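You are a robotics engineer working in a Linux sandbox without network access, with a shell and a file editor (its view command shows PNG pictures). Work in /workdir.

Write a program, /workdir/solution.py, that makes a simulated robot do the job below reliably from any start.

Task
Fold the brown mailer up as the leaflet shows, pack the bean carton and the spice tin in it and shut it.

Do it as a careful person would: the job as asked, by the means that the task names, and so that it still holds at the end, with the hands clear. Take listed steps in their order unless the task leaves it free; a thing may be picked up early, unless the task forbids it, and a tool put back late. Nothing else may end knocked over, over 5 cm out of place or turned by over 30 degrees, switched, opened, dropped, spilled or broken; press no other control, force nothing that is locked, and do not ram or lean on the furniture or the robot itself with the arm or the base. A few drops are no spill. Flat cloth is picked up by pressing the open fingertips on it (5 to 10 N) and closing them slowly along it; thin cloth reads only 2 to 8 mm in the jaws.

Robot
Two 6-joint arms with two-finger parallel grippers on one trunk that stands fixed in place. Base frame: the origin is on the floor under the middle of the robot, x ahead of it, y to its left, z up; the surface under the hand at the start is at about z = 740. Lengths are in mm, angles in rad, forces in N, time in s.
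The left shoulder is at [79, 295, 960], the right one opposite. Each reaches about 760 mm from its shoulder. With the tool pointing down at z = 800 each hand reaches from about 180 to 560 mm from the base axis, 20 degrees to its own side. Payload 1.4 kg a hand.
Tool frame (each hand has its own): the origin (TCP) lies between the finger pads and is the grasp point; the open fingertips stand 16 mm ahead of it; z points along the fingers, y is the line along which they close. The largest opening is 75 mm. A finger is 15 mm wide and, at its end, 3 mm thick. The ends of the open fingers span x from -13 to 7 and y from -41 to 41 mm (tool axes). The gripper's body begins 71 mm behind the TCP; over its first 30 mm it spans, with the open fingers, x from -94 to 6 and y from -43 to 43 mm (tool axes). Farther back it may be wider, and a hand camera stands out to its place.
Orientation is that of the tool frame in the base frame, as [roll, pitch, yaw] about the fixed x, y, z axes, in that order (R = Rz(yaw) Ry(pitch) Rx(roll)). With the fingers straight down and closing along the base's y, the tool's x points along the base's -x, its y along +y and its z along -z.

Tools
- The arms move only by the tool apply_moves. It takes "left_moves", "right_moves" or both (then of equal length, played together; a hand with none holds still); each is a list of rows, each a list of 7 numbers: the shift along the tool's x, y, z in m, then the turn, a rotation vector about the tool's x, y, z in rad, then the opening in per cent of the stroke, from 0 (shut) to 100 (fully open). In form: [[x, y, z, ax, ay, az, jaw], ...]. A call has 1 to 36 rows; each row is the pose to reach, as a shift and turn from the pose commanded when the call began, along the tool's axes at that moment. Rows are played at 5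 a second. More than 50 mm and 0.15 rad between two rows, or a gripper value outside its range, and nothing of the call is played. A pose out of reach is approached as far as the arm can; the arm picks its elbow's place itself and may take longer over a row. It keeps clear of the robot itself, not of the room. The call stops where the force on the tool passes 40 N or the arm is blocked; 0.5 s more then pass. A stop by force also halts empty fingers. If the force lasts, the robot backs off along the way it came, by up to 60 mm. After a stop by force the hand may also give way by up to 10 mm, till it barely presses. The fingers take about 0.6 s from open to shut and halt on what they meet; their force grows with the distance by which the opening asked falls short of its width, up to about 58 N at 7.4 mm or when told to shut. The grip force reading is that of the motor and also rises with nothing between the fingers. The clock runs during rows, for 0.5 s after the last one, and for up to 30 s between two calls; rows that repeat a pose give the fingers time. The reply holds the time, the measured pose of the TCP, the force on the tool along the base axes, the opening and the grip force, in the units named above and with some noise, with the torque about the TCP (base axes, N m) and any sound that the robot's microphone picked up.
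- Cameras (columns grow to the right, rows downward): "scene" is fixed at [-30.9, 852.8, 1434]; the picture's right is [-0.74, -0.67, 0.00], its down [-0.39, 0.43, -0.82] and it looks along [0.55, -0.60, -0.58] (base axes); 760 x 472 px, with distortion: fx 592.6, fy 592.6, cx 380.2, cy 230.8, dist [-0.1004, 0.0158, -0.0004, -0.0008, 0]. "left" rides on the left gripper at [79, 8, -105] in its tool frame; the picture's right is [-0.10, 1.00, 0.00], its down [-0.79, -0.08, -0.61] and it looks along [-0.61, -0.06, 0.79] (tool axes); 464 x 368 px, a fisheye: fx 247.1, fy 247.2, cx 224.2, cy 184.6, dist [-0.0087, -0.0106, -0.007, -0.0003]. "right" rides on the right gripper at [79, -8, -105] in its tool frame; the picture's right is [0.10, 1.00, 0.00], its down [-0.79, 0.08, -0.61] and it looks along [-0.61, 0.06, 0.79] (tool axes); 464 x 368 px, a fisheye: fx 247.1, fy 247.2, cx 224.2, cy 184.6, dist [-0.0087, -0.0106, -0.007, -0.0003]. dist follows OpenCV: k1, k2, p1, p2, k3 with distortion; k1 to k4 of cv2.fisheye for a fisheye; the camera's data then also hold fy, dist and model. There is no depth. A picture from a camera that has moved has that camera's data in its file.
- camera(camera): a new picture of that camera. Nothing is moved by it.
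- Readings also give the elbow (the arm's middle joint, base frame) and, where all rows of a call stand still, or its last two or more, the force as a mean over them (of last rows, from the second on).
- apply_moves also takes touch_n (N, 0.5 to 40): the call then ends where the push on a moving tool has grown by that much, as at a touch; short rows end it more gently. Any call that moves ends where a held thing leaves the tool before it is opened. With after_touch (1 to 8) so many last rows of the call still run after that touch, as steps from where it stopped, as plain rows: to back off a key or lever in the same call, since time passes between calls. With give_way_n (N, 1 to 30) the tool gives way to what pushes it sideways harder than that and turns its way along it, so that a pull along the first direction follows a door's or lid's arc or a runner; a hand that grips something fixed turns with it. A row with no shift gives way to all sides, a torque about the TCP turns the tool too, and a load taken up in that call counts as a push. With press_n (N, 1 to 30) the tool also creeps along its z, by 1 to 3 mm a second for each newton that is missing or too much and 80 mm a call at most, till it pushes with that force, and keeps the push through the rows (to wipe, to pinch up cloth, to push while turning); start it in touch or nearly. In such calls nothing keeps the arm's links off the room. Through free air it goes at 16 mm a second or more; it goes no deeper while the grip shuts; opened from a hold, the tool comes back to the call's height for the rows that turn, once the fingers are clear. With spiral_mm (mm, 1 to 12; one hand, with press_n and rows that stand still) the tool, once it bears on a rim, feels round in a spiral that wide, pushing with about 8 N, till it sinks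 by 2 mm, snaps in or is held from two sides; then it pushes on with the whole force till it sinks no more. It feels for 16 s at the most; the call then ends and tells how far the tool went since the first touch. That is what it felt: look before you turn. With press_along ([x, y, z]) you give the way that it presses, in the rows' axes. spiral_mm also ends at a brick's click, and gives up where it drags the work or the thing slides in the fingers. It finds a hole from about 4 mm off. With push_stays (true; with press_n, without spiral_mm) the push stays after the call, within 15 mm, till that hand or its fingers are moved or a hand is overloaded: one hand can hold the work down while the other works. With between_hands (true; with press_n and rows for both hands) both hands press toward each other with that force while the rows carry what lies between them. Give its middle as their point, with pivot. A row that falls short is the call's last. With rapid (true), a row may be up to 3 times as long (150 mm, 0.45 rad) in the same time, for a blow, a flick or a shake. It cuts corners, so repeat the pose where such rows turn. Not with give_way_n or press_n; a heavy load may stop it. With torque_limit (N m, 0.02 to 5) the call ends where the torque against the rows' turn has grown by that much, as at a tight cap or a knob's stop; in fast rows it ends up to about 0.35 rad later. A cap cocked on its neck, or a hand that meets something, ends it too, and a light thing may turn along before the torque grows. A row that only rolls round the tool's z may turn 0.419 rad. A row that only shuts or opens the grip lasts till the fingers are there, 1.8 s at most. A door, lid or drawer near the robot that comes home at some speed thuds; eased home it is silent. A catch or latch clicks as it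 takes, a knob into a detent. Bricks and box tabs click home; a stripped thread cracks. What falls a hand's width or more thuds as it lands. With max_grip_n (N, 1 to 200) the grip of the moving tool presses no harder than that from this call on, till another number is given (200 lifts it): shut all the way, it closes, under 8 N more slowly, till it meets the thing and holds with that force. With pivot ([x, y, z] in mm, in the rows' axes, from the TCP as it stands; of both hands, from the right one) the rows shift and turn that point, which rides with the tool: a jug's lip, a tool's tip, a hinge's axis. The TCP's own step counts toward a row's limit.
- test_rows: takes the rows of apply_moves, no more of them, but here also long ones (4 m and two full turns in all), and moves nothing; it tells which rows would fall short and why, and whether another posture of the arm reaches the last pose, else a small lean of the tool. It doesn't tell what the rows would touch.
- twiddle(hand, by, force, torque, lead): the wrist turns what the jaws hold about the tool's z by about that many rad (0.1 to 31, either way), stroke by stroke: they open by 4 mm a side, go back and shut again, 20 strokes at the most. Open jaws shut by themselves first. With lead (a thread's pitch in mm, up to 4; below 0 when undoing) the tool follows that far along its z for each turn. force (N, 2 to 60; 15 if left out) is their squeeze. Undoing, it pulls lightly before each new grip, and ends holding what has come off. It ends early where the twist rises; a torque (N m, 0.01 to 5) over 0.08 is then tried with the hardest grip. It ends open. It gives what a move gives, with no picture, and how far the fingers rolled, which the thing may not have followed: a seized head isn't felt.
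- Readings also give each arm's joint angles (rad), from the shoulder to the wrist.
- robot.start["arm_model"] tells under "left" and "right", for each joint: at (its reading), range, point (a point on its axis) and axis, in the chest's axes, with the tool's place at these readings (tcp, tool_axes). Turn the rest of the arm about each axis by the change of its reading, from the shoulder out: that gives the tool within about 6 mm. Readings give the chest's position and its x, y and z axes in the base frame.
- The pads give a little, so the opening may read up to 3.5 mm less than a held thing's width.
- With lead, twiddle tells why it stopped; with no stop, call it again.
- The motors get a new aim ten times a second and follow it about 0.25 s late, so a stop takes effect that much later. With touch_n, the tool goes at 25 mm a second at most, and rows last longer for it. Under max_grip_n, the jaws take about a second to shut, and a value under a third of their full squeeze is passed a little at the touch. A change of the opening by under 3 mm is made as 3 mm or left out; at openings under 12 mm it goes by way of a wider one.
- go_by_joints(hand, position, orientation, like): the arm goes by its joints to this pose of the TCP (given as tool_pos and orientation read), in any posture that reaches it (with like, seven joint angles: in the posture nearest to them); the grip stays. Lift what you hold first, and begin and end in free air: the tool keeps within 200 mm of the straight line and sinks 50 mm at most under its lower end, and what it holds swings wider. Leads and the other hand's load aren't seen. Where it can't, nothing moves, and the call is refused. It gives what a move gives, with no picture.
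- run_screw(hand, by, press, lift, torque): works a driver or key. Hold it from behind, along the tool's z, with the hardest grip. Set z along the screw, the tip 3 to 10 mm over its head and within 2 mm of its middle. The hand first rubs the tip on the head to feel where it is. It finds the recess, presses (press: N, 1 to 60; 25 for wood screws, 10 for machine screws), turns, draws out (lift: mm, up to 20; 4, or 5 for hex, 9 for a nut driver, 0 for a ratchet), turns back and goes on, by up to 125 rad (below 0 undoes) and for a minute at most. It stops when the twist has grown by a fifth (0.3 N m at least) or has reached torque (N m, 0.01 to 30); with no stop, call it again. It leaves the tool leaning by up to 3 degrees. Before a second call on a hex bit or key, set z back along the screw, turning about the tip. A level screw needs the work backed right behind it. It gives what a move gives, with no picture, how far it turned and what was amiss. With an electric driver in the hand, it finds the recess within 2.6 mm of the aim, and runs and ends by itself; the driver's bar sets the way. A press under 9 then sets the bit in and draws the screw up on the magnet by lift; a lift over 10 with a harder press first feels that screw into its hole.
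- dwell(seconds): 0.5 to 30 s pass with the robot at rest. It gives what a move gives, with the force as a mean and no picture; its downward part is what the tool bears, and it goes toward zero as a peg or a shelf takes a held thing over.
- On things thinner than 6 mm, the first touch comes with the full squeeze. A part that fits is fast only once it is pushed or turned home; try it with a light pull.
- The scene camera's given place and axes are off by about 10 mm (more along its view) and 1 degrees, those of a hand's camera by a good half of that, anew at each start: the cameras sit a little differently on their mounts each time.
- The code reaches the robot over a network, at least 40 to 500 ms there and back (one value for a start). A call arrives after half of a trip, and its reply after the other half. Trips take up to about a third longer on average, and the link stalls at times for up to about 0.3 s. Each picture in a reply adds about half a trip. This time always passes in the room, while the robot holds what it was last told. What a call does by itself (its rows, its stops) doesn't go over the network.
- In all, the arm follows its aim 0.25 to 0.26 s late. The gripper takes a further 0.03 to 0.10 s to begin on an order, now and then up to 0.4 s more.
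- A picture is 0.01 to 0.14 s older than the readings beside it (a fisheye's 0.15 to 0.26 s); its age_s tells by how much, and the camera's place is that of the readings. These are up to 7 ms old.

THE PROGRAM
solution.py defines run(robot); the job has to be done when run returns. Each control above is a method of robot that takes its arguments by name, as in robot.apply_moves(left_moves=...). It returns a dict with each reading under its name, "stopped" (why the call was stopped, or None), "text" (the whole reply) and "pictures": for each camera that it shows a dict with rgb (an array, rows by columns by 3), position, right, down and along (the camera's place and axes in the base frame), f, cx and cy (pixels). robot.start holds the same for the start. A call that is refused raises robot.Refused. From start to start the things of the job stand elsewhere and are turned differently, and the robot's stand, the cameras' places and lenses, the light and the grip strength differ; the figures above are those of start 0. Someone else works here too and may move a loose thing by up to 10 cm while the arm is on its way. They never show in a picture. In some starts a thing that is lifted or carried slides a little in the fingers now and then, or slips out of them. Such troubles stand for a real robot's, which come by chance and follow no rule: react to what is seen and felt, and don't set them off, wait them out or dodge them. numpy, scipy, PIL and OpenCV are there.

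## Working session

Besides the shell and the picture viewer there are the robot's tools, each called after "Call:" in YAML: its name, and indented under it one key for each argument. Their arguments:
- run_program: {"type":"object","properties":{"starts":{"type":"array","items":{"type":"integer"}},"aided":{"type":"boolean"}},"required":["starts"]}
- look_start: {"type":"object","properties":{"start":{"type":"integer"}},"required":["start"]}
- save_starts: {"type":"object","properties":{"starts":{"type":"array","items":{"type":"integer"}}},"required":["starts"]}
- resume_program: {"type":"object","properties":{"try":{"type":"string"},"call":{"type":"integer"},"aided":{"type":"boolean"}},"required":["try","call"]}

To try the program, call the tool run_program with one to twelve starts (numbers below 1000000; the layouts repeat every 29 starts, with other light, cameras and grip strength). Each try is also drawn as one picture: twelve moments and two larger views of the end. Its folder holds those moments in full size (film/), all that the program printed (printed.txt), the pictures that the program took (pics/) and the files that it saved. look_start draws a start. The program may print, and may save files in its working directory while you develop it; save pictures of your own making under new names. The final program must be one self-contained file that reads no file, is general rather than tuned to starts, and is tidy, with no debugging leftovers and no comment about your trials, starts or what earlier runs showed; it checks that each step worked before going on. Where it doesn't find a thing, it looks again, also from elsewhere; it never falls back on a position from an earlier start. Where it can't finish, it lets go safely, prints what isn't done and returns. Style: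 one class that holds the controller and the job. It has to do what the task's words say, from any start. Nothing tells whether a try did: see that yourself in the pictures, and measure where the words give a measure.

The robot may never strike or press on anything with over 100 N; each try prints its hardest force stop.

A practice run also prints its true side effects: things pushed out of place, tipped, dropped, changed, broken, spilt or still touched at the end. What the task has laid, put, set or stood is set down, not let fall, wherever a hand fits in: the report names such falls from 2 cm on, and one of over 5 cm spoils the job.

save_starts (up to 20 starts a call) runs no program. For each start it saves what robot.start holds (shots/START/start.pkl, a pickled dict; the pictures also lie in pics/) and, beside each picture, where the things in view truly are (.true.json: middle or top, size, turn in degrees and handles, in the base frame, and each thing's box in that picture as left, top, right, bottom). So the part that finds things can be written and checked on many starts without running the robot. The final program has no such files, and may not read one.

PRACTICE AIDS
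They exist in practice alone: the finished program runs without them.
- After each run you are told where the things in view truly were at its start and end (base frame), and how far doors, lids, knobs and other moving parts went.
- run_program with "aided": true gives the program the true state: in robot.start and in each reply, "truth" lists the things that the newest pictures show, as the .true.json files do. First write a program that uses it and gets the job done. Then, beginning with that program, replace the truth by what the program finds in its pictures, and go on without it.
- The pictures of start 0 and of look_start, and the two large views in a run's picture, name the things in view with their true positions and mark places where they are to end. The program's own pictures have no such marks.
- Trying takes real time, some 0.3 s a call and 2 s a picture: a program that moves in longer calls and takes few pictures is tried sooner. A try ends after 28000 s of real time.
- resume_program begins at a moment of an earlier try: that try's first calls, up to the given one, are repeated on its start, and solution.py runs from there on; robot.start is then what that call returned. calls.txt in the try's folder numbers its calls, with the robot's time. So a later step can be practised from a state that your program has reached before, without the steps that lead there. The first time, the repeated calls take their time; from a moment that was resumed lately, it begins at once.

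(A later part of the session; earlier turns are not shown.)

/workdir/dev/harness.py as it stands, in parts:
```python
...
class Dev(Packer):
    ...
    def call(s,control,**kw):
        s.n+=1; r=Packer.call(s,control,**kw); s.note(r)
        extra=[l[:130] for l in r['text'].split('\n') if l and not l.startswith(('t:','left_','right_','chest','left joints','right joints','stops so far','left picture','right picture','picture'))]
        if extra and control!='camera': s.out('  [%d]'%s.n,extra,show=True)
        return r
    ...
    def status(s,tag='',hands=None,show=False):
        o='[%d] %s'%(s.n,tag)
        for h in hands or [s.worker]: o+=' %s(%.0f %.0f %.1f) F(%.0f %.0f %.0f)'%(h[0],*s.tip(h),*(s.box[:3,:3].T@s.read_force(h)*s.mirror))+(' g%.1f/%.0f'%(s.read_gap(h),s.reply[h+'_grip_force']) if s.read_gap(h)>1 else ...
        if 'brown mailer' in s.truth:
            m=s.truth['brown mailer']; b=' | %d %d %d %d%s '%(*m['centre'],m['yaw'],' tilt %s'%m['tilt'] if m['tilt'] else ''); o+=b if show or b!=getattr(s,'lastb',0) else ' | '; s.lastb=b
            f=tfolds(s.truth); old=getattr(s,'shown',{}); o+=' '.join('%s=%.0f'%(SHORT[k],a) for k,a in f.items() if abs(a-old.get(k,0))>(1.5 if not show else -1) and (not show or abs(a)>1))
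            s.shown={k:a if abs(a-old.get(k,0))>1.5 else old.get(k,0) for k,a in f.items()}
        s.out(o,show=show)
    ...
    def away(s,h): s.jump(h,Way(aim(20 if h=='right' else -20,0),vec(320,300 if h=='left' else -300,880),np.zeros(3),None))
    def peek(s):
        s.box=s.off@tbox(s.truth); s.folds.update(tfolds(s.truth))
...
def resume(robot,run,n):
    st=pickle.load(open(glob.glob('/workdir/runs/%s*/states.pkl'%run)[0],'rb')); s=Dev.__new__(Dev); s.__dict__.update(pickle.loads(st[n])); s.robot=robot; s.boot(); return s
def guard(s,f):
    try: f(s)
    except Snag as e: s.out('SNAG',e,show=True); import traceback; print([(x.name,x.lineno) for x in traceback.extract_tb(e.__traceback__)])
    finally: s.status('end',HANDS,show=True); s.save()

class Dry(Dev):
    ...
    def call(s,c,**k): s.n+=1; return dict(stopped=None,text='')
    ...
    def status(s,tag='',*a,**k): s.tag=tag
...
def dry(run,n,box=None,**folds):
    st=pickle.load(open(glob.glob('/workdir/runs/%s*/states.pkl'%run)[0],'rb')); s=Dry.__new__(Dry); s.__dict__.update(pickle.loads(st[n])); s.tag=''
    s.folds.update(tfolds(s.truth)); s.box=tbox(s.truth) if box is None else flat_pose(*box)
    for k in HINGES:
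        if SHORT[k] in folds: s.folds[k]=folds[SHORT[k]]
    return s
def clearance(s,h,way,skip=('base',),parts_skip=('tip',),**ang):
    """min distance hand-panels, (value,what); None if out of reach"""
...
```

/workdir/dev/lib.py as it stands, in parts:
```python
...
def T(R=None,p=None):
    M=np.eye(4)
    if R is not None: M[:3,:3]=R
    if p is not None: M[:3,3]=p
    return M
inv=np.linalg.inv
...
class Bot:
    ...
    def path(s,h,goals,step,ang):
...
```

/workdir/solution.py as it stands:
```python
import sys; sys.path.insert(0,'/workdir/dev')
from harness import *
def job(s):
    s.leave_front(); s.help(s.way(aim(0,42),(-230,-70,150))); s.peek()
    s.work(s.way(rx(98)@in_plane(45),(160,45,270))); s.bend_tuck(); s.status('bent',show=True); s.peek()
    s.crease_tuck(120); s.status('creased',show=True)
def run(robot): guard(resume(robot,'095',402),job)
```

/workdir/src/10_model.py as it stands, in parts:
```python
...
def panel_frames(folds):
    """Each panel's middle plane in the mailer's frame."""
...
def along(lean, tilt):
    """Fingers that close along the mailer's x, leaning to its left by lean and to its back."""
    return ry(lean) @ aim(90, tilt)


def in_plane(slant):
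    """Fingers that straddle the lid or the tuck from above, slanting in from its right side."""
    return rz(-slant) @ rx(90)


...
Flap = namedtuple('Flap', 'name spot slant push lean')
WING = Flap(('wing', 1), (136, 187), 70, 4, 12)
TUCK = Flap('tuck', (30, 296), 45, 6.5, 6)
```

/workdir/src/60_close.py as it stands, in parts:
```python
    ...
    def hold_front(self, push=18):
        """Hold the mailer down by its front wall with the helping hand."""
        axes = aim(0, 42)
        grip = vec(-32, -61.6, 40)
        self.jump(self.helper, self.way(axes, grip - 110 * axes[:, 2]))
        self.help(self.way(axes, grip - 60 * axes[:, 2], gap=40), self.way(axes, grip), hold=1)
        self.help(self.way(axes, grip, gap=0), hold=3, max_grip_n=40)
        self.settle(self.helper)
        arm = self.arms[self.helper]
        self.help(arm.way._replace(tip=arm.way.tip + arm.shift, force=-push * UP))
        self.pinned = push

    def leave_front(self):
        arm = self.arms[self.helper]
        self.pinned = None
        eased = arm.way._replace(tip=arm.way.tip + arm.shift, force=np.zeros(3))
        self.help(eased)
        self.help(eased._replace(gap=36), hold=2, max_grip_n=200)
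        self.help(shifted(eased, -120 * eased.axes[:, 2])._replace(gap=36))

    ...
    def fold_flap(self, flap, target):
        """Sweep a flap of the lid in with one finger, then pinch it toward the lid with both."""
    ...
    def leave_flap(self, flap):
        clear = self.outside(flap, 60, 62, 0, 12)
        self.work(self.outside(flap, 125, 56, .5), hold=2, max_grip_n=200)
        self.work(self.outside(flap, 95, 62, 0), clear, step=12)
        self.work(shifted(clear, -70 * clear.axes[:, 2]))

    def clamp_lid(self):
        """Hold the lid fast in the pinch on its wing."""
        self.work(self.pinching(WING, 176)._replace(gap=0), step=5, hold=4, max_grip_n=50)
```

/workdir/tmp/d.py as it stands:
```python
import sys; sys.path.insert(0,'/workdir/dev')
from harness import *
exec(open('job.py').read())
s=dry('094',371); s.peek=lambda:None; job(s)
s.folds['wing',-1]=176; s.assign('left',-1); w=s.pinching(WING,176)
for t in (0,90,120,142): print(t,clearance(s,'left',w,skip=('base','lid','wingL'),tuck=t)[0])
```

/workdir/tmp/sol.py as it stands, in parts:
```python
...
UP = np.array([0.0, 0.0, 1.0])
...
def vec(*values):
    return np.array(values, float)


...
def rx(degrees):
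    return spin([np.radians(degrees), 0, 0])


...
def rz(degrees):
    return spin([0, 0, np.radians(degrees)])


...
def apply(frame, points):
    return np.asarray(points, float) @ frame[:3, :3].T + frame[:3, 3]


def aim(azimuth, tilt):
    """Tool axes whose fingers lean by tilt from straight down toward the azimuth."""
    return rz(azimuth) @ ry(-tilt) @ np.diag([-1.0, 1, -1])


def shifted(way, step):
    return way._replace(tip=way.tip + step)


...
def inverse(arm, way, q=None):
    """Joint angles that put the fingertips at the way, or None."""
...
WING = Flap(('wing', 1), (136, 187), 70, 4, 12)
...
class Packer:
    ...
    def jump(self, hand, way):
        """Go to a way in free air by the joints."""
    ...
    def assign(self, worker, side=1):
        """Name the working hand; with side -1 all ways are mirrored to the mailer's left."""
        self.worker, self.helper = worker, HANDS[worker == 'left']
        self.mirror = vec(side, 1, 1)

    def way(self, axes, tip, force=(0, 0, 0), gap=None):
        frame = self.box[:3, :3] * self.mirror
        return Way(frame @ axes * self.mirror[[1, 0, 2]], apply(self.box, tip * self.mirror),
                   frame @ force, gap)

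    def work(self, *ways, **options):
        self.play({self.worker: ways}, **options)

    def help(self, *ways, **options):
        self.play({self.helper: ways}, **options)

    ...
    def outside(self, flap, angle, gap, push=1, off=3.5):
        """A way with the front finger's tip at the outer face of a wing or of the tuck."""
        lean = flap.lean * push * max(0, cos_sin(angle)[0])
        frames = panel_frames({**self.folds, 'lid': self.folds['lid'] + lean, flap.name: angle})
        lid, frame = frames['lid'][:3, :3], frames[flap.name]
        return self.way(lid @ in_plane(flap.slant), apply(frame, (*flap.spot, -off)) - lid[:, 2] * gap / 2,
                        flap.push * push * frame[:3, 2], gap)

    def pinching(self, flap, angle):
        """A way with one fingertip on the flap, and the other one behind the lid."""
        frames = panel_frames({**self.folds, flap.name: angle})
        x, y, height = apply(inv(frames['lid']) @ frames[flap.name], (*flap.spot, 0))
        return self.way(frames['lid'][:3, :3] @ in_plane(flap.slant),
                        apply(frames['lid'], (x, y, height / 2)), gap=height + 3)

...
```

View /workdir/runs/095_start12/film.png

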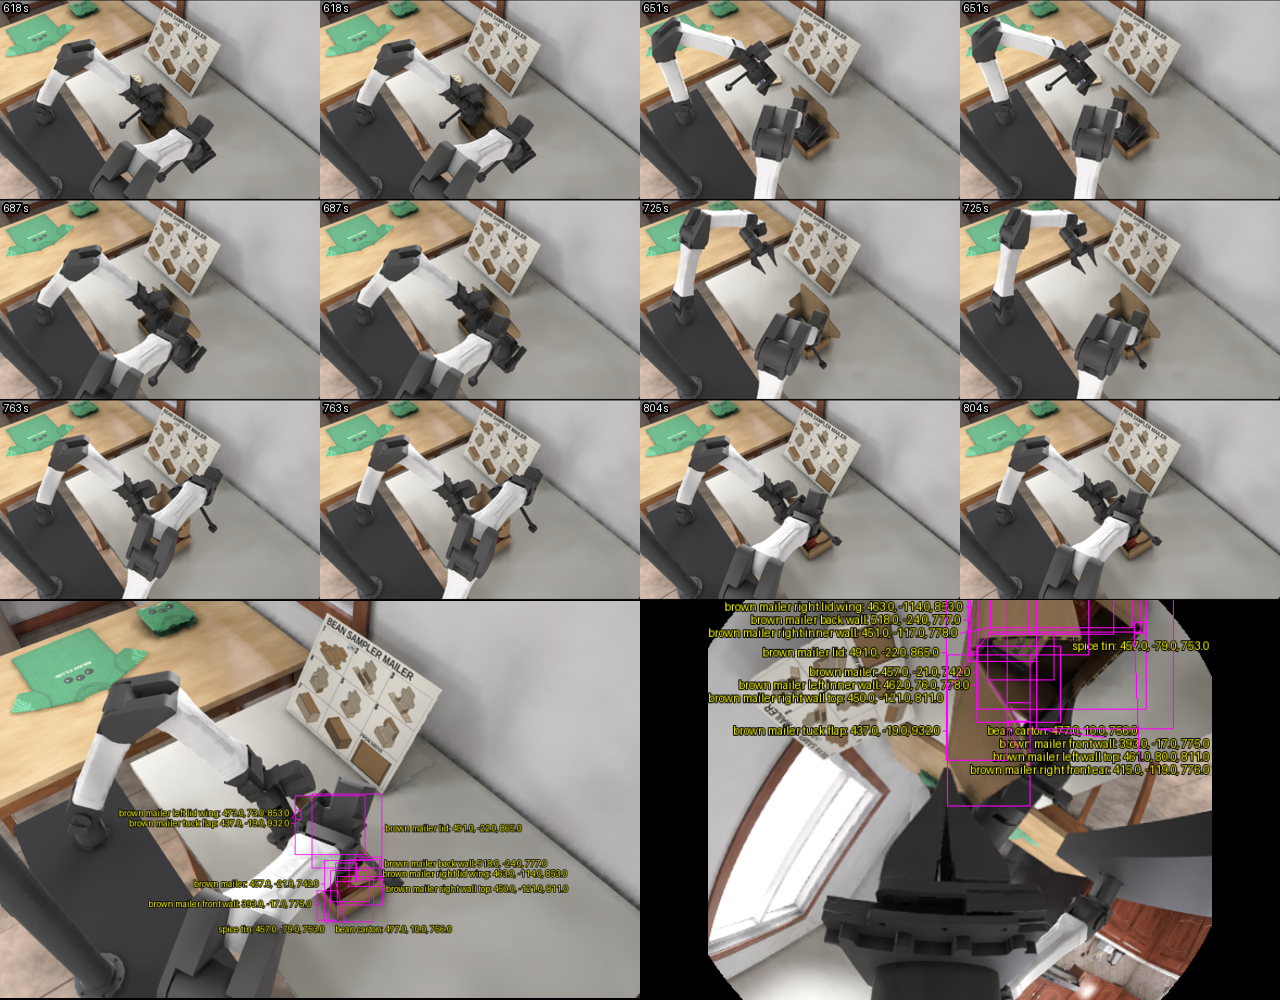

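```bash
cd /workdir/tmp; cat > e.py <<'E'
import sys; sys.path.insert(0,'/workdir/dev')
from harness import *
s=dry('094',371); s.folds['wing',-1]=176; s.folds['wing',1]=88; s.assign('left',-1)
for slant in (60,65,70,75):
  for spot in ((112,200),(112,208),(116,200),(120,195),(116,190)):
    w=s.pinching(WING._replace(slant=slant,spot=spot),176)
    print(slant,spot,[clearance(s,'left',w,skip=('base','lid','wingL'),tuck=t)[0] for t in (0,90,120,135,145)])
E
python3 e.py
```

```text
60 (112, 200) [(1, 'fing-tuck'), (0, 'fing-tuck'), (-1, 'fing-tuck'), (-1, 'fing-tuck'), (-1, 'fing-tuck')]
60 (112, 208) [(0, 'fing-tuck'), (-1, 'fing-tuck'), (-1, 'fing-tuck'), (-1, 'fing-tuck'), (-1, 'fing-tuck')]
60 (116, 200) [(0, 'fing-tuck'), (0, 'fing-tuck'), (-1, 'fing-tuck'), (-1, 'fing-tuck'), (-1, 'fing-tuck')]
60 (120, 195) [(0, 'fing-tuck'), (-1, 'fing-tuck'), (-1, 'fing-tuck'), (-1, 'fing-tuck'), (-1, 'fing-tuck')]
60 (116, 190) [(0, 'fing-tuck'), (-1, 'fing-tuck'), (-1, 'fing-tuck'), (-1, 'fing-tuck'), (-1, 'fing-tuck')]
65 (112, 200) [(4, 'fing-tuck'), (4, 'fing-tuck'), (1, 'fing-tuck'), (0, 'fing-tuck'), (-1, 'fing-tuck')]
65 (112, 208) [(1, 'fing-tuck'), (0, 'fing-tuck'), (-1, 'fing-tuck'), (0, 'fing-tuck'), (-1, 'fing-tuck')]
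65 (116, 200) [(1, 'fing-tuck'), (0, 'fing-tuck'), (-1, 'fing-tuck'), (-1, 'fing-tuck'), (-1, 'fing-tuck')]
65 (120, 195) [(0, 'fing-tuck'), (0, 'fing-tuck'), (-1, 'fing-tuck'), (-1, 'fing-tuck'), (-1, 'fing-tuck')]
65 (116, 190) [(5, 'fing-tuck'), (4, 'fing-tuck'), (1, 'fing-tuck'), (-1, 'fing-tuck'), (-1, 'fing-tuck')]
70 (112, 200) [(8, 'fing-tuck'), (8, 'fing-tuck'), (4, 'fing-tuck'), (2, 'fing-tuck'), (0, 'fing-tuck')]
70 (112, 208) [(4, 'fing-tuck'), (4, 'fing-tuck'), (0, 'fing-tuck'), (-1, 'fing-tuck'), (-1, 'fing-tuck')]
70 (116, 200) [(5, 'fing-tuck'), (5, 'fing-tuck'), (1, 'fing-tuck'), (-1, 'fing-tuck'), (-1, 'fing-tuck')]
70 (120, 195) [(4, 'fing-tuck'), (4, 'fing-tuck'), (0, 'fing-tuck'), (-1, 'fing-tuck'), (-1, 'fing-tuck')]
70 (116, 190) [(10, 'fing-tuck'), (10, 'fing-tuck'), (5, 'fing-tuck'), (3, 'fing-tuck'), (1, 'fing-tuck')]
75 (112, 200) [(12, 'limit'), (12, 'limit'), (7, 'fing-tuck'), (5, 'fing-tuck'), (2, 'fing-tuck')]
75 (112, 208) [(7, 'fing-tuck'), (7, 'fing-tuck'), (3, 'fing-tuck'), (1, 'fing-tuck'), (-1, 'fing-tuck')]
75 (116, 200) [(9, 'fing-tuck'), (9, 'fing-tuck'), (5, 'fing-tuck'), (2, 'fing-tuck'), (-1, 'fing-tuck')]
75 (120, 195) [(9, 'fing-tuck'), (9, 'fing-tuck'), (4, 'fing-tuck'), (1, 'fing-tuck'), (-1, 'fing-tuck')]
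75 (116, 190) [(12, 'limit'), (12, 'limit'), (10, 'fing-tuck'), (6, 'fing-tuck'), (3, 'fing-tuck')]
```

```bash
cd /workdir; python3 - <<'E'
p='src/10_model.py'; t=open(p).read()
t=t.replace("WING = Flap(('wing', 1), (136, 187), 70, 4, 12)","WING = Flap(('wing', 1), (136, 194), 60, 4, 12)\nCLAMP = WING._replace(spot=(114, 194), slant=72)")
open(p,'w').write(t)
p='src/60_close.py'; t=open(p).read()
t=t.replace("""        self.work(self.pinching(WING, 176)._replace(gap=0), step=5, hold=4, max_grip_n=50)""","""        self.work(self.pinching(CLAMP, 158), step=8)
        self.work(self.pinching(CLAMP, 170)._replace(gap=0), hold=4, max_grip_n=45)""")
open(p,'w').write(t)
E
cat > tmp/job.py <<'E'
def job(s):
    s.peek(); s.assign('right'); s.jump(s.worker,s.way(rx(98)@in_plane(60),(230,75,185))); s.hold_front(); s.peek()
    s.fold_flap(WING,162); s.leave_flap(WING); s.status('wing',show=True)
    s.work(s.way(rx(98)@in_plane(60),(250,40,190))); s.leave_front(); s.help(s.way(aim(0,42),(-220,-70,150)))
    s.peek(); s.assign('left',-1); s.jump(s.worker,s.way(rx(98)@in_plane(60),(230,75,185))); s.hold_front(); s.peek()
    s.fold_flap(WING,160); s.clamp_lid(); s.leave_front(); s.help(s.way(aim(0,42),(-220,-70,150))); s.peek(); s.status('clamped',show=True)
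    s.assign('right'); s.pinned=.1; s.work(s.way(rx(98)@in_plane(55),(220,70,220)))
    s.fold_flap(TUCK,142); s.leave_flap(TUCK); s.pinned=None
    s.assign('left',-1); s.leave_flap(WING); s.status('done',show=True)
E
cat > mk.sh <<'E'
#!/bin/bash
# usage: mk.sh RUN CALL  -> solution.py from tmp/job.py
cd /workdir
(echo "import sys; sys.path.insert(0,'/workdir/dev')"; echo "from harness import *"; cat tmp/job.py; echo "def run(robot): guard(resume(robot,'$1',$2),job)") > solution.py
E
chmod +x mk.sh; ./mk.sh 094 371; cd tmp; python3 d.py 2>&1 | cut -c1-170 | head -30
```

```text
job:4      ! r J6 lim 2@[250 40 190.]
clamp_lid:730      ! l body-wingL 1@[-65 52 133.]
clamp_lid:731      ! l body-wingL 3@[-70 56 133.]
job:7      ! r J4 lim 6@[220 70 220.]
fold_flap:715      ! r J4 lim 8@[ 65 72 272.]
fold_flap:717      ! r body-tuck 2@[ 30 44 168.]
fold_flap:720      ! r body-tuck -1@[ 30 40 161.]
fold_flap:720      ! r body-tuck -0@[ 30 40 154.]
fold_flap:720      ! r mot-tuck 1@[ 30 42 151.]
leave_flap:724      ! r body-tuck 1@[ 30 43 164.]
leave_flap:725      ! r body-tuck 3@[ 30 40 175.]
0 (0, 'fing-tuck')
90 (-1, 'fing-tuck')
120 (-1, 'fing-tuck')
142 (-1, 'fing-tuck')
```

Call:
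resume_program:
  try: "094_start12"
  call: 371
  aided: true

```text
start 12: the program ran to its end; ended at 802 s after 55 calls; force stops 0; side effects: none; picture: runs/097_start12/film.png
truly, at the start (base frame, mm): brown mailer middle [376.0, -12.0, 741.0], turned -94.0 degrees; bean carton middle [499.0, 350.0, 751.0], turned -21.0 degrees; brown mailer inside top [380.0, -13.0, 743.0], turned -94.0 degrees; spice tin middle [559.0, -252.0, 749.0], turned -167.0 degrees; brown mailer right inner wall middle [361.0, -223.0, 741.0], turned to 0.0 degrees (shut 90.0, open 0.0); brown mailer right wall top middle [364.0, -187.0, 741.0], turned to 0.0 degrees (shut 90.0, open 0.0); brown mailer right outer wall middle [367.0, -149.0, 741.0], turned to 0.0 degrees (shut 90.0, open 0.0); brown mailer right front ear middle [273.0, -133.0, 741.0], turned to -0.0 degrees (shut 90.0, open 0.0); brown mailer left inner wall middle [391.0, 199.0, 741.0], turned to 0.0 degrees (shut 90.0, open 0.0); brown mailer right back ear middle [461.0, -146.0, 741.0], turned to 0.0 degrees (shut 90.0, open 0.0); brown mailer left wall top middle [388.0, 162.0, 741.0], turned to 0.0 degrees (shut 90.0, open 0.0); brown mailer left front ear middle [291.0, 122.0, 741.0], turned to -0.0 degrees (shut 90.0, open 0.0)
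truly, at the end (base frame, mm): brown mailer middle [451.0, -17.0, 741.0], turned -88.0 degrees; bean carton middle [467.0, 17.0, 754.0], turned -89.0 degrees; spice tin middle [456.0, -72.0, 752.0], turned -179.0 degrees; brown mailer tuck flap middle [466.0, -16.0, 930.0], turned to 77.8 degrees (shut 90.0, open 0.0); brown mailer left lid wing middle [476.0, 70.0, 866.0], turned to 103.5 degrees (shut 90.0, open 0.0); brown mailer left wall top middle [447.0, 83.0, 810.0], turned to 84.2 degrees (shut 90.0, open 0.0); brown mailer right lid wing middle [483.0, -109.0, 866.0], turned to 86.3 degrees (shut 90.0, open 0.0); brown mailer left outer wall middle [447.0, 87.0, 776.0], turned to 89.6 degrees (shut 90.0, open 0.0); brown mailer lid middle [504.0, -15.0, 869.0], turned to 8.0 degrees (shut 90.0, open 0.0); brown mailer left inner wall middle [447.0, 80.0, 777.0], turned to 95.2 degrees (shut 90.0, open 0.0); brown mailer left front ear middle [413.0, 82.0, 774.0], turned to 89.5 degrees (shut 90.0, open 0.0); brown mailer right wall top middle [455.0, -117.0, 810.0], turned to 82.6 degrees (shut 90.0, open 0.0); brown mailer right inner wall middle [455.0, -113.0, 777.0], turned to 96.7 degrees (shut 90.0, open 0.0); brown mailer right outer wall middle [455.0, -120.0, 776.0], turned to 89.6 degrees (shut 90.0, open 0.0); brown mailer back wall middle [513.0, -14.0, 776.0], turned to 89.9 degrees (shut 90.0, open 0.0); brown mailer front wall middle [390.0, -19.0, 775.0], turned to 89.7 degrees (shut 90.0, open 0.0)
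truly, parts that move: brown mailer right inner wall turns from 90 (shut) to 0 (open) degrees: 0 at the start, 0 to 98.7 on the way, 96.7 at the end; brown mailer right wall top turns from 90 (shut) to 0 (open) degrees: 0 at the start, 0 to 82.6 on the way, 82.6 at the end; brown mailer right outer wall turns from 90 (shut) to 0 (open) degrees: 0 at the start, 0 to 89.7 on the way, 89.6 at the end; brown mailer right front ear turns from 90 (shut) to 0 (open) degrees: -0 at the start, -0 to 89.6 on the way, 89.6 at the end; brown mailer left inner wall turns from 90 (shut) to 0 (open) degrees: 0 at the start, 0 to 95.2 on the way, 95.2 at the end; brown mailer right back ear turns from 90 (shut) to 0 (open) degrees: 0 at the start, 0 to 0 on the way, 0 at the end; brown mailer left wall top turns from 90 (shut) to 0 (open) degrees: 0 at the start, 0 to 84.3 on the way, 84.2 at the end; brown mailer left front ear turns from 90 (shut) to 0 (open) degrees: -0 at the start, -0 to 89.6 on the way, 89.5 at the end
[387] wing r(183 54 167.5) F(-2 -4 -0) g61.9/0 | 447 -13 742 -90 innerR=97 topR=83 outerR=90 fearR=90 innerL=95 bearR=90 topL=84 fearL=90 outerL=90 front=90 bearL=90 back=90 lid=5 tuck=-1 wingR=86
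[411] clamped l(68 52 132.0) F(1 -0 -0) g4.6/54 | 447 -13 741 -88 innerR=97 topR=83 outerR=90 fearR=90 innerL=95 bearR=90 topL=84 fearL=90 outerL=90 front=90 bearL=90 back=90 wingL=172 lid=7 wingR=86
  [419] ['stopped in row 3 (right hand): the held thing left the tool; the commanded pose is now the measured one']
[426] done l(186 51 167.9) F(0 0 -2) g62.3/0 | 451 -17 741 -88 innerR=97 topR=83 outerR=90 fearR=90 innerL=95 bearR=90 topL=84 fearL=90 outerL=90 front=90 bearL=90 back=90 wingL=104 lid=8 tuck=78 wingR=86
[426] end l(186 51 167.9) F(0 0 -2) g62.3/0 r(-81 30 269.9) F(0 1 -0) g62.3/0 | 451 -17 741 -88 innerR=97 topR=83 outerR=90 fearR=90 innerL=95 bearR=90 topL=84 fearL=90 outerL=90 front=90 bearL=90 back=90 wingL=104 lid=8 tuck=78 wingR=86
```

```bash
cd /workdir; cut -c1-170 runs/097*/trace.txt | sed -n '22,90p'
```

```text
[391] leave_front:695 l(-115 -61 128.3) F(1 -0 -1) g36.1/0 | 
[392] job:6 l(-221 -69 150.1) F(1 -2 -1) g36.1/0 | 
[395] hold_front:682 r(-33 -65 38.1) F(-1 -2 1) g39.5/0 | 
[396] hold_front:683 r(-32 -62 37.7) F(-1 -2 0) g2.7/33 | 446 -13 742 -90 
[397] hold_front:686 r(-35 -67 33.1) F(0 0 21) g2.7/34 | 
[398] fold_flap:715 l(137 74 134.9) F(0 0 1) | 
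[399] fold_flap:717 l(132 19 123.2) F(2 4 -1) | wingL=40
[400] fold_flap:717 l(113 22 126.6) F(2 -3 1) g37.2/0 | wingL=67
[401] fold_flap:717 l(85 41 134.5) F(2 -4 -1) g61.6/0 | wingL=101 lid=8
[402] fold_flap:717 l(69 48 135.5) F(2 -4 1) g61.6/0 | wingL=120 lid=2
[403] fold_flap:720 l(65 37 129.1) F(1 3 -0) g36.5/0 | 446 -13 741 -90 wingL=131 lid=8
[404] fold_flap:720 l(58 44 129.0) F(2 -4 0) g27.4/0 | wingL=146 lid=6
[405] fold_flap:720 l(54 48 129.5) F(2 -4 1) g16.7/1 | 446 -13 742 -90 wingL=161
[406] clamp_lid:730 l(71 49 130.9) F(-0 2 2) g11.4/2 | 446 -12 741 -90 wingL=159 lid=8
[407] clamp_lid:731 l(69 51 132.3) F(1 -4 0) g4.6/54 | 446 -12 742 -90 wingL=172
[408] leave_front:693 r(-30 -63 39.7) F(-1 -1 -3) g2.3/53 | 
[409] leave_front:694 r(-30 -63 40.0) F(-1 0 -2) g36.5/0 | 447 -13 742 -89 
[410] leave_front:695 r(-111 -64 127.4) F(-0 -1 -1) g36.5/0 | 447 -13 741 -88 
[411] job:8 r(-220 -72 149.2) F(1 -1 0) g36.5/0 | 
[411] clamped l(68 52 132.0) F(1 -0 -0) g4.6/54 | 447 -13 741 -88 innerR=97 topR=83 outerR=90 fearR=90 innerL=95 bearR=90 topL=84 fearL=90 outerL=90 front=90 bearL=90 bac
[412] job:9 r(221 71 220.1) F(-2 -3 -0) g36.5/0 | 448 -14 742 -88 
     ! r J4 lim 2@[220 64 220.]
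[413] fold_flap:715 r(31 60 235.6) F(0 1 2) | 
     ! r J4 lim 7@[193 62 229.]
[414] fold_flap:717 r(33 11 222.9) F(0 7 2) | 451 -13 742 -91 lid=11 tuck=28
[415] fold_flap:717 r(35 11 200.8) F(-0 -1 2) g37.6/0 | 448 -14 742 -90 lid=10 tuck=69
[416] fold_flap:717 r(36 21 174.2) F(0 -3 4) g62.3/1 | 449 -15 742 -88 tuck=97
[417] fold_flap:717 r(35 40 162.3) F(-1 -1 3) g62.3/0 | 450 -16 741 -87 lid=8 tuck=118
[418] fold_flap:720 r(29 35 158.5) F(1 3 4) g39.1/3 | 451 -15 742 -87 tuck=127
  [419] ['stopped in row 3 (right hand): the held thing left the tool; the commanded pose is now the measured one']
[419] fold_flap:720 r(29 37 156.3) F(2 -2 5) g34.2/1 | 451 -15 741 -88 tuck=133
[420] fold_flap:720 r(27 39 153.2) F(2 -3 4) g30.4/1 | 451 -15 742 -88 tuck=139
[421] leave_flap:724 r(33 37 159.5) F(-0 -1 -0) g56.6/0 | 451 -15 741 -88 tuck=122
[422] leave_flap:725 r(29 36 220.1) F(1 -5 -2) g62.3/0 | 451 -15 742 -87 tuck=78
[423] leave_flap:726 r(79 34 270.5) F(-1 0 -0) g62.3/0 | 
[424] leave_flap:724 l(69 44 132.7) F(-0 3 -1) g56.2/0 | 451 -17 741 -88 wingL=118
[425] leave_flap:725 l(125 51 132.2) F(-0 0 0) g62.3/0 | wingL=104
[426] leave_flap:726 l(186 51 167.9) F(0 0 -2) g62.3/0 | 
[426] done l(186 51 167.9) F(0 0 -2) g62.3/0 | 451 -17 741 -88 innerR=97 topR=83 outerR=90 fearR=90 innerL=95 bearR=90 topL=84 fearL=90 outerL=90 front=90 bearL=90 back=9
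[426] end l(186 51 167.9) F(0 0 -2) g62.3/0 r(-81 30 269.9) F(0 1 -0) g62.3/0 | 451 -17 741 -88 innerR=97 topR=83 outerR=90 fearR=90 innerL=95 bearR=90 topL=84 fearL=90 o
```

```bash
cd /workdir; cat >> src/60_close.py <<'E'

    def cornering(self, lid, tuck, reach=36, ease=0):
        """A way with one fingertip on the tuck and the other one on the lid's back."""
        frames = panel_frames({**self.folds, 'back': 90, 'lid': lid, 'tuck': tuck})
        axes = rx(90 + .35 * lid) @ in_plane(np.interp(lid, [10, 60], [45, 25]))
        front, closing = apply(frames['tuck'], (0, 249.3 + reach, -2.5)), axes[:, 1]
        gap = -(apply(inv(frames['lid']), front)[2] + 1.5) / (closing @ frames['lid'][:3, 2])
        return self.way(axes, front + closing * (gap + ease) / 2, gap=abs(gap) + ease)

    def on_lid(self, lid, push=2):
        """A way with the open hand's rear fingertip on the lid, near its front edge."""
        axes = rx(110) @ in_plane(25)
        frame = panel_frames({**self.folds, 'back': 90, 'lid': lid})['lid']
        return self.way(axes, apply(frame, (0, 212, -2)) - axes[:, 1] * 35, -push * UP, 70)

    def shut_lid(self):
        """Bend the tuck in between two fingertips, lead it behind the front wall, press the lid home."""
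        lid, tuck = self.folds['lid'], self.folds['tuck']
        first = self.cornering(lid, tuck, ease=25)
        self.work(shifted(first, 25 * UP), first, step=15)
        for share in (.33, .67, 1):
            self.work(self.cornering(lid + share * (30 - lid), tuck + share * (118 - tuck), ease=25 - 25 * share),
                      step=8, hold=1)
        for angle in (38, 46, 52, 58, 63, 68):
            self.work(self.cornering(angle, 118), step=8, hold=1)
        for angle in (70, 76, 82, 86, 90, 92):
            self.work(self.on_lid(angle), step=6, hold=1)
        self.work(self.on_lid(85, 0), step=4, hold=2)
        self.work(self.on_lid(60, 0), hold=5)
E
cat > tmp/job.py <<'E'
def job(s):
    s.peek(); s.assign('left',-1); s.work(s.way(rx(98)@in_plane(60),(250,40,190))); s.away('left')
    s.assign('right'); s.shut_lid(); s.call('dwell',seconds=10); s.status('done',show=True)
E
./mk.sh 097 426; cd tmp; cat > d.py <<'E'
import sys; sys.path.insert(0,'/workdir/dev')
from harness import *
exec(open('job.py').read())
s=dry('097',426); s.peek=lambda:None; s.assign('right')
for l,t,e in ((8,78,25),(15,91,17),(30,118,0),(50,118,0),(68,118,0)):
    w=s.cornering(l,t,ease=e); print(l,t,apply(inv(s.box),w.tip),round(w.gap),s.box[:3,:3].T@w.axes[:,1]*100,clearance(s,'right',w,lid=l,tuck=t)[0],np.degrees(inverse(s.arms['right'],w)))
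for l in (70,80,90):
    w=s.on_lid(l); print(l,apply(inv(s.box),w.tip),clearance(s,'right',w,lid=l,tuck=100)[0])
E
python3 d.py 2>&1 | cut -c1-170 | head -30
```

```text
8 78 [  0.  15. 193.] 61 [   0. -100.   -5.] (5, 'fing-tuck') [ 25.  33.  75.  48.  50. -59.]
15 91 [ -0.   6. 178.] 55 [   0. -100.   -9.] (2, 'fing-tuck') [ 27.  29.  83.  42.  54. -59.]
30 118 [ -0.  -1. 147.] 37 [  0. -98. -18.] (3, 'fing-lid') [ 30.  27.  93.  32.  63. -58.]
50 118 [  0. -20. 118.] 41 [  0. -95. -30.] (5, 'fing-lid') [ 37.  24. 104.  21.  75. -56.]
68 118 [  0. -26.  88.] 48 [  0. -91. -40.] (4, 'fing-tuck') [ 40.  25. 113.   9.  84. -55.]
70 [  0.  18. 111.] (5, 'fing-lid')
80 [-0. 14. 98.] (7, 'fing-lid')
90 [ 0. 12. 83.] (8, 'fing-lid')
```

```bash
cd /workdir; python3 - <<'E'
p='src/60_close.py'; t=open(p).read()
t=t.replace("""        gap = -(apply(inv(frames['lid']), front)[2] + 1.5) / (closing @ frames['lid'][:3, 2])
        return self.way(axes, front + closing * (gap + ease) / 2, gap=abs(gap) + ease)""","""        gap = ease + (apply(inv(frames['lid']), front)[2] + 1.5) / (closing @ frames['lid'][:3, 2])
        return self.way(axes, front - closing * gap / 2, gap=gap)""")
t=t.replace("(0, 212, -2)) - axes[:, 1] * 35","(0, 212, -2)) + axes[:, 1] * 35")
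open(p,'w').write(t)
E
cd tmp; python3 d.py 2>&1 | cut -c1-170 | head -30
```

```text
8 78 [  0.  40. 194.] 61 [   0. -100.   -5.] (8, 'fing-tuck') [ 24.  39.  65.  54.  50. -61.]
15 91 [  0.  23. 180.] 55 [   0. -100.   -9.] (9, 'fing-tuck') [ 26.  33.  77.  45.  53. -60.]
30 118 [ -0.  -1. 147.] 37 [  0. -98. -18.] (3, 'fing-lid') [ 30.  27.  93.  32.  63. -58.]
50 118 [  0. -20. 118.] 41 [  0. -95. -30.] (5, 'fing-lid') [ 37.  24. 104.  21.  75. -56.]
68 118 [  0. -26.  88.] 48 [  0. -91. -40.] (4, 'fing-tuck') [ 40.  25. 113.   9.  84. -55.]
70 [  0. -48.  87.] (8, 'fing-lid')
80 [  0. -52.  74.] (9, 'fing-lid')
90 [  0. -54.  59.] (10, 'fing-lid')
```

Call:
resume_program:
  try: "097_start12"
  call: 426
  aided: true

```text
start 12: the program ran to its end; ended at 848 s after 21 calls; force stops 0; side effects: none; picture: runs/098_start12/film.png
truly, at the start (base frame, mm): brown mailer middle [376.0, -12.0, 741.0], turned -94.0 degrees; bean carton middle [499.0, 350.0, 751.0], turned -21.0 degrees; brown mailer inside top [380.0, -13.0, 743.0], turned -94.0 degrees; spice tin middle [559.0, -252.0, 749.0], turned -167.0 degrees; brown mailer right inner wall middle [361.0, -223.0, 741.0], turned to 0.0 degrees (shut 90.0, open 0.0); brown mailer right wall top middle [364.0, -187.0, 741.0], turned to 0.0 degrees (shut 90.0, open 0.0); brown mailer right outer wall middle [367.0, -149.0, 741.0], turned to 0.0 degrees (shut 90.0, open 0.0); brown mailer right front ear middle [273.0, -133.0, 741.0], turned to -0.0 degrees (shut 90.0, open 0.0); brown mailer left inner wall middle [391.0, 199.0, 741.0], turned to 0.0 degrees (shut 90.0, open 0.0); brown mailer right back ear middle [461.0, -146.0, 741.0], turned to 0.0 degrees (shut 90.0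, open 0.0); brown mailer left wall top middle [388.0, 162.0, 741.0], turned to 0.0 degrees (shut 90.0, open 0.0); brown mailer left front ear middle [291.0, 122.0, 741.0], turned to -0.0 degrees (shut 90.0, open 0.0)
truly, at the end (base frame, mm): brown mailer middle [442.0, -18.0, 741.0], turned -91.0 degrees; bean carton middle [460.0, 14.0, 754.0], turned -92.0 degrees; brown mailer inside top [446.0, -18.0, 743.0], turned -91.0 degrees; spice tin middle [444.0, -74.0, 752.0], turned 179.0 degrees; brown mailer tuck flap middle [385.0, -17.0, 807.0], turned to 100.6 degrees (shut 90.0, open 0.0); brown mailer lid middle [445.0, -18.0, 823.0], turned to 76.0 degrees (shut 90.0, open 0.0); brown mailer front wall middle [381.0, -17.0, 775.0], turned to 89.8 degrees (shut 90.0, open 0.0); brown mailer right lid wing middle [437.0, -110.0, 799.0], turned to 88.9 degrees (shut 90.0, open 0.0); brown mailer right wall top middle [441.0, -118.0, 810.0], turned to 82.7 degrees (shut 90.0, open 0.0); brown mailer left lid wing middle [439.0, 68.0, 800.0], turned to 104.3 degrees (shut 90.0, open 0.0); brown mailer left wall top middle [443.0, 82.0, 810.0], turned to 84.1 degrees (shut 90.0, open 0.0); brown mailer right front ear middle [407.0, -118.0, 774.0], turned to 89.6 degrees (shut 90.0, open 0.0); brown mailer right inner wall middle [441.0, -114.0, 777.0], turned to 96.7 degrees (shut 90.0, open 0.0); brown mailer back wall middle [503.0, -19.0, 776.0], turned to 90.7 degrees (shut 90.0, open 0.0); brown mailer right outer wall middle [441.0, -121.0, 776.0], turned to 89.6 degrees (shut 90.0, open 0.0); brown mailer left front ear middle [409.0, 83.0, 774.0], turned to 89.6 degrees (shut 90.0, open 0.0)
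truly, parts that move: brown mailer right inner wall turns from 90 (shut) to 0 (open) degrees: 0 at the start, 0 to 98.7 on the way, 96.7 at the end; brown mailer right wall top turns from 90 (shut) to 0 (open) degrees: 0 at the start, 0 to 82.7 on the way, 82.7 at the end; brown mailer right outer wall turns from 90 (shut) to 0 (open) degrees: 0 at the start, 0 to 89.7 on the way, 89.6 at the end; brown mailer right front ear turns from 90 (shut) to 0 (open) degrees: -0 at the start, -0 to 89.6 on the way, 89.6 at the end; brown mailer left inner wall turns from 90 (shut) to 0 (open) degrees: 0 at the start, 0 to 95.3 on the way, 95.3 at the end; brown mailer right back ear turns from 90 (shut) to 0 (open) degrees: 0 at the start, 0 to 89.6 on the way, 89.6 at the end; brown mailer left wall top turns from 90 (shut) to 0 (open) degrees: 0 at the start, 0 to 84.3 on the way, 84.1 at the end; brown mailer left front ear turns from 90 (shut) to 0 (open) degrees: -0 at the start, -0 to 89.6 on the way, 89.6 at the end
[447] done r(0 -43 100.9) F(-1 1 -1) g69.5/0 | 442 -18 741 -91 innerR=97 topR=83 outerR=90 fearR=90 innerL=95 bearR=90 topL=84 fearL=90 outerL=90 front=90 bearL=90 back=91 wingL=104 lid=76 tuck=101 wingR=89
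[447] end l(-322 -118 139.8) F(0 1 -0) g62.3/0 r(0 -43 100.9) F(-1 1 -1) g69.5/0 | 442 -18 741 -91 innerR=97 topR=83 outerR=90 fearR=90 innerL=95 bearR=90 topL=84 fearL=90 outerL=90 front=90 bearL=90 back=91 wingL=104 lid=76 tuck=101 wingR=89
```

```bash
cd /workdir; cut -c1-170 runs/098*/trace.txt
```

```text
[427] job:4 l(248 41 189.6) F(-1 -3 -1) g62.3/0 | 
[429] shut_lid:751 r(1 36 195.2) F(1 0 1) g62.3/0 | 
[430] shut_lid:753 r(1 18 177.9) F(-0 4 2) g55.5/0 | lid=18 tuck=88
[431] shut_lid:753 r(1 3 161.4) F(-1 3 2) g46.7/1 | lid=25 tuck=99
[432] shut_lid:753 r(1 -9 146.2) F(-1 2 2) g36.5/0 | lid=36 tuck=107
[433] shut_lid:756 r(1 -16 136.0) F(-1 1 3) g36.5/2 | lid=42 tuck=108 wingR=88
[434] shut_lid:756 r(-0 -22 123.7) F(-1 2 2) g39.5/1 | 452 -16 741 -88 lid=50
[435] shut_lid:756 r(0 -24 115.2) F(-1 -0 2) g41.0/1 | 453 -16 741 -88 lid=54
[436] shut_lid:756 r(1 -27 103.9) F(1 -1 4) g41.4/1 | 455 -16 741 -88 lid=61
[437] shut_lid:756 r(0 -26 96.0) F(2 -4 4) g43.7/2 | 456 -16 741 -88 back=91 lid=64 tuck=112
[438] shut_lid:756 r(0 -28 87.6) F(1 -1 4) g47.1/2 | 458 -16 741 -88 lid=70 tuck=105
[439] shut_lid:758 r(-1 -45 89.0) F(-1 3 1) g69.5/1 | 449 -16 741 -90 lid=66
[440] shut_lid:758 r(-1 -50 79.5) F(1 0 3) g69.5/1 | 448 -16 741 -91 lid=74 tuck=102
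[441] shut_lid:758 r(-1 -48 73.9) F(2 -2 10) g69.5/0 | lid=76
[442] shut_lid:758 r(-4 -43 71.4) F(3 -4 12) g69.5/0 | 
[443] shut_lid:758 r(-4 -40 69.0) F(2 -4 14) g69.5/2 | 
[444] shut_lid:758 r(-6 -38 68.6) F(3 -5 15) g69.5/1 | tuck=100
[445] shut_lid:759 r(-4 -44 73.0) F(-1 1 0) g69.5/1 | 442 -18 741 -91 
[446] shut_lid:760 r(-0 -44 100.5) F(-1 1 -1) g69.5/0 | 
[447] done r(0 -43 100.9) F(-1 1 -1) g69.5/0 | 442 -18 741 -91 innerR=97 topR=83 outerR=90 fearR=90 innerL=95 bearR=90 topL=84 fearL=90 outerL=90 front=90 bearL=90 back=9
[447] end l(-322 -118 139.8) F(0 1 -0) g62.3/0 r(0 -43 100.9) F(-1 1 -1) g69.5/0 | 442 -18 741 -91 innerR=97 topR=83 outerR=90 fearR=90 innerL=95 bearR=90 topL=84 fearL=9
```

```bash
cd /workdir/tmp; cat > e.py <<'E'
import sys; sys.path.insert(0,'/workdir/dev')
from harness import *
s=dry('097',426); s.folds['wing',1]=88; s.assign('left',-1)
print('front holder (right hand)')
for tilt in (42,50,58):
  for x in (-32,-60):
    w=s.way(aim(0,tilt),(x,-61.6,40),gap=3)
    print(tilt,x,[clearance(s,'right',w,skip=('base','front'),tuck=t,lid=l)[0] for t,l in ((70,0),(78,8),(90,15))])
print('side holder')
for tilt in (30,40,50):
  for lean in (0,):
    w=s.way(along(lean,tilt),(-100,-40,45),gap=10)
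    print(tilt,[clearance(s,'right',w,skip=('base','outerR','innerR','topR','fearR'),tuck=t,lid=l)[0] for t,l in ((70,0),(78,8),(90,15))])
s.folds['tuck']=80
for slant in (70,75,80):
  for spot in ((136,194),(130,190),(126,190)):
    F=WING._replace(slant=slant,spot=spot); o=[]
    for a in (0,60,90,120): o.append(clearance(s,'left',s.outside(F,a,np.interp(a,[30,80],[0,62]),min(1,a/18)),skip=('base','wingL','lid'),wingL=a)[0])
    for a in (130,165): o.append(clearance(s,'left',s.pinching(F,a),skip=('base','wingL','lid'),wingL=a)[0])
    print(slant,spot,o)
E
python3 e.py
```

```text
front holder (right hand)
42 -32 [(-7, 'wrist-tuck'), (2, 'body-tuck'), (-1, 'body-tuck')]
42 -60 [(4, 'fing-topR'), (2, 'body-tuck'), (-1, 'body-tuck')]
50 -32 [(7, 'wrist-tuck'), (2, 'body-tuck'), (-1, 'body-tuck')]
50 -60 [(-1, 'fing-innerR'), (-1, 'fing-innerR'), (-1, 'body-tuck')]
58 -32 [(6, 'fing-topR'), (6, 'fing-topR'), (-1, 'body-tuck')]
58 -60 [(-1, 'fing-innerR'), (-1, 'fing-innerR'), (-1, 'fing-innerR')]
side holder
30 [(0, 'fing-wingR'), (0, 'fing-wingR'), (-1, 'body-tuck')]
40 [(-1, 'fing-front'), (-1, 'fing-front'), (-1, 'fing-front')]
50 [(-1, 'fing-front'), (-1, 'fing-front'), (-1, 'fing-front')]
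70 (136, 194) [(14, 'limit'), (17, 'limit'), (17, 'limit'), (15, 'fing-tuck'), (4, 'fing-tuck'), (-1, 'fing-tuck')]
70 (130, 190) [(15, 'limit'), (17, 'limit'), (17, 'limit'), (18, 'limit'), (9, 'fing-tuck'), (0, 'fing-tuck')]
70 (126, 190) [(15, 'limit'), (17, 'limit'), (17, 'limit'), (18, 'limit'), (12, 'fing-tuck'), (2, 'fing-tuck')]
75 (136, 194) [(9, 'limit'), (11, 'limit'), (12, 'limit'), (14, 'limit'), (9, 'fing-tuck'), (0, 'fing-tuck')]
75 (130, 190) [(9, 'limit'), (11, 'limit'), (12, 'limit'), (14, 'limit'), (15, 'limit'), (5, 'fing-tuck')]
75 (126, 190) [(10, 'limit'), (12, 'limit'), (12, 'limit'), (13, 'limit'), (14, 'limit'), (8, 'fing-tuck')]
80 (136, 194) [(4, 'limit'), (6, 'limit'), (7, 'limit'), (9, 'limit'), (11, 'limit'), (3, 'fing-tuck')]
80 (130, 190) [(4, 'limit'), (6, 'limit'), (7, 'limit'), (9, 'limit'), (10, 'limit'), (10, 'fing-tuck')]
80 (126, 190) [(5, 'limit'), (6, 'limit'), (7, 'limit'), (9, 'limit'), (10, 'limit'), (11, 'limit')]
```

```bash
cd /workdir; python3 - <<'E'
p='src/10_model.py'; t=open(p).read()
t=t.replace("WING = Flap(('wing', 1), (136, 194), 60, 4, 12)\nCLAMP = WING._replace(spot=(114, 194), slant=72)","WING = Flap(('wing', 1), (131, 190), 74, 4.5, 12)")
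open(p,'w').write(t)
p='src/60_close.py'; t=open(p).read()
a=t.index("    def clamp_lid"); b=t.index("    def cornering")
t=t[:a]+'''    def clamp_lid(self):
        """Hold the lid fast with the helping hand, across the hinge of its flat wing."""
        frame = panel_frames(self.folds)['lid']
        axes = frame[:3, :3] @ in_plane(-74)
        way = self.way(axes, apply(frame, (-74, 203, 0)), gap=50)
        self.jump(self.helper, shifted(way, -110 * way.axes[:, 2]))
        self.help(shifted(way, -90 * way.axes[:, 2]), way, hold=1)
        self.help(way._replace(gap=0), hold=3, max_grip_n=50)
        self.pinned = .1

'''+t[b:]
t=t.replace("""        axes = aim(0, 42)
        grip = vec(-32, -61.6, 40)""","""        axes = aim(0, 55)
        grip = vec(-20, -61.6, 44)""")
t=t.replace("def leave_front(self):","def let_go(self):")
open(p,'w').write(t)
E
cd tmp; cat > e.py <<'E'
import sys; sys.path.insert(0,'/workdir/dev')
from harness import *
s=dry('094',371); s.assign('right')
frame = panel_frames(s.folds)['lid']
for ax in (in_plane(-74),in_plane(-74)@rz(180)):
  way = s.way(frame[:3,:3]@ax, apply(frame, (-74, 203, 0)), gap=3); print(s.box[:3,:3].T@way.axes*100)
  for t in (0,120,135): print(clearance(s,'left',way,skip=('base','lid'),parts_skip=('tip',),tuck=t,wingL=90 if 0 else 0), clearance(s,'left',way,skip=('base','lid','wingL'),tuck=t)[0])
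  print(clearance(s,'left',shifted(way,-110*way.axes[:,2]),skip=('base','lid')))
E
python3 e.py
```

```text
[[  28.   -0.   96.]
 [  -7. -100.    2.]
 [  96.   -7.  -27.]]
((0, 'fing-wingL'), array([0., 1., 2., 0., 0., 2.])) (2, 'limit')
((0, 'fing-wingL'), array([0., 1., 2., 0., 0., 2.])) (2, 'limit')
((0, 'fing-wingL'), array([0., 1., 2., 0., 0., 2.])) (2, 'limit')
((-99, 'unreach'), None)
[[-28.   0.  96.]
 [  7. 100.   2.]
 [-96.   7. -27.]]
((0, 'fing-wingL'), array([ 0.,  1.,  2.,  0.,  0., -1.])) (11, 'fing-tuck')
((0, 'fing-wingL'), array([ 0.,  1.,  2.,  0.,  0., -1.])) (7, 'fing-tuck')
((0, 'fing-wingL'), array([ 0.,  1.,  2.,  0.,  0., -1.])) (5, 'fing-tuck')
((9, 'limit'), array([-0.,  1.,  1.,  1.,  0., -2.]))
```

```bash
cd /workdir; python3 - <<'E'
p='src/60_close.py'; t=open(p).read()
t=t.replace("axes = frame[:3, :3] @ in_plane(-74)","axes = frame[:3, :3] @ in_plane(-74) @ rz(180)")
open(p,'w').write(t)
E
cat > tmp/job.py <<'E'
def job(s):
    s.peek(); s.assign('right'); s.jump(s.worker,s.way(rx(98)@in_plane(66),(230,65,165))); s.clamp_lid(); s.peek()
    s.fold_flap(WING,162); s.leave_flap(WING); s.status('wing',show=True); s.peek()
    s.work(s.way(rx(98)@in_plane(55),(170,70,210)))
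    s.fold_flap(TUCK,138); s.leave_flap(TUCK); s.let_go(); s.status('tuck',show=True)
    s.work(s.way(rx(98)@in_plane(55),(200,30,210)))
    s.peek(); s.assign('left',-1); s.hold_front(); s.peek()
    s.fold_flap(WING,162); s.leave_flap(WING); s.let_go(); s.status('wing',show=True); s.peek()
    s.away('left'); s.assign('right'); s.jump(s.worker,s.way(rx(95)@in_plane(45),(100,30,240)))
    s.shut_lid(); s.call('dwell',seconds=10); s.status('done',show=True)
E
sed -i 's/self.cornering(angle, 118)/self.cornering(angle, 126)/; s/share \* (118 - tuck)/share * (126 - tuck)/' src/60_close.py
./mk.sh 094 371; cd tmp; cat > d.py <<'E'
import sys; sys.path.insert(0,'/workdir/dev')
from harness import *
exec(open('job.py').read())
s=dry('094',371); s.peek=lambda:None; s.shut_lid=lambda:None; job(s)
E
python3 d.py 2>&1 | cut -c1-170 | head -30
```

```text
fold_flap:714      ! r J6 lim 2@[205 73 155.]
fold_flap:719      ! r body-wingR -1@[ 67 43 129.]
fold_flap:719      ! r body-wingR -0@[ 63 45 129.]
leave_flap:725      ! r J6 lim 9@[167 60 143.]
Traceback (most recent call last):
  File "/workdir/tmp/d.py", line 4, in <module>
    s=dry('094',371); s.peek=lambda:None; s.shut_lid=lambda:None; job(s)
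                                                                  ~~~^^^
  File "<string>", line 3, in job
  File "sol.py", line 725, in leave_flap
    self.work(shifted(clear, -70 * clear.axes[:, 2]))
    ~~~~~~~~~^^^^^^^^^^^^^^^^^^^^^^^^^^^^^^^^^^^^^^^^
  File "sol.py", line 417, in work
    self.play({self.worker: ways}, **options)
    ~~~~~~~~~^^^^^^^^^^^^^^^^^^^^^^^^^^^^^^^^
  File "/workdir/dev/harness.py", line 74, in play
    try: Packer.play(s,ways,**kw)
         ~~~~~~~~~~~^^^^^^^^^^^^^
  File "sol.py", line 353, in play
    row[hand] = self.command(self.arms[hand], way), way.gap
                ~~~~~~~~~~~~^^^^^^^^^^^^^^^^^^^^^^
  File "/workdir/dev/harness.py", line 54, in command
    r=Packer.command(s,arm,way); s.rec.append((HANDS[arm is s.arms['right']],arm.q.copy(),way.gap,arm.shift)); return r
  File "sol.py", line 312, in command
    raise Snag('a pose is out of reach')
harness.Snag: a pose is out of reach
```

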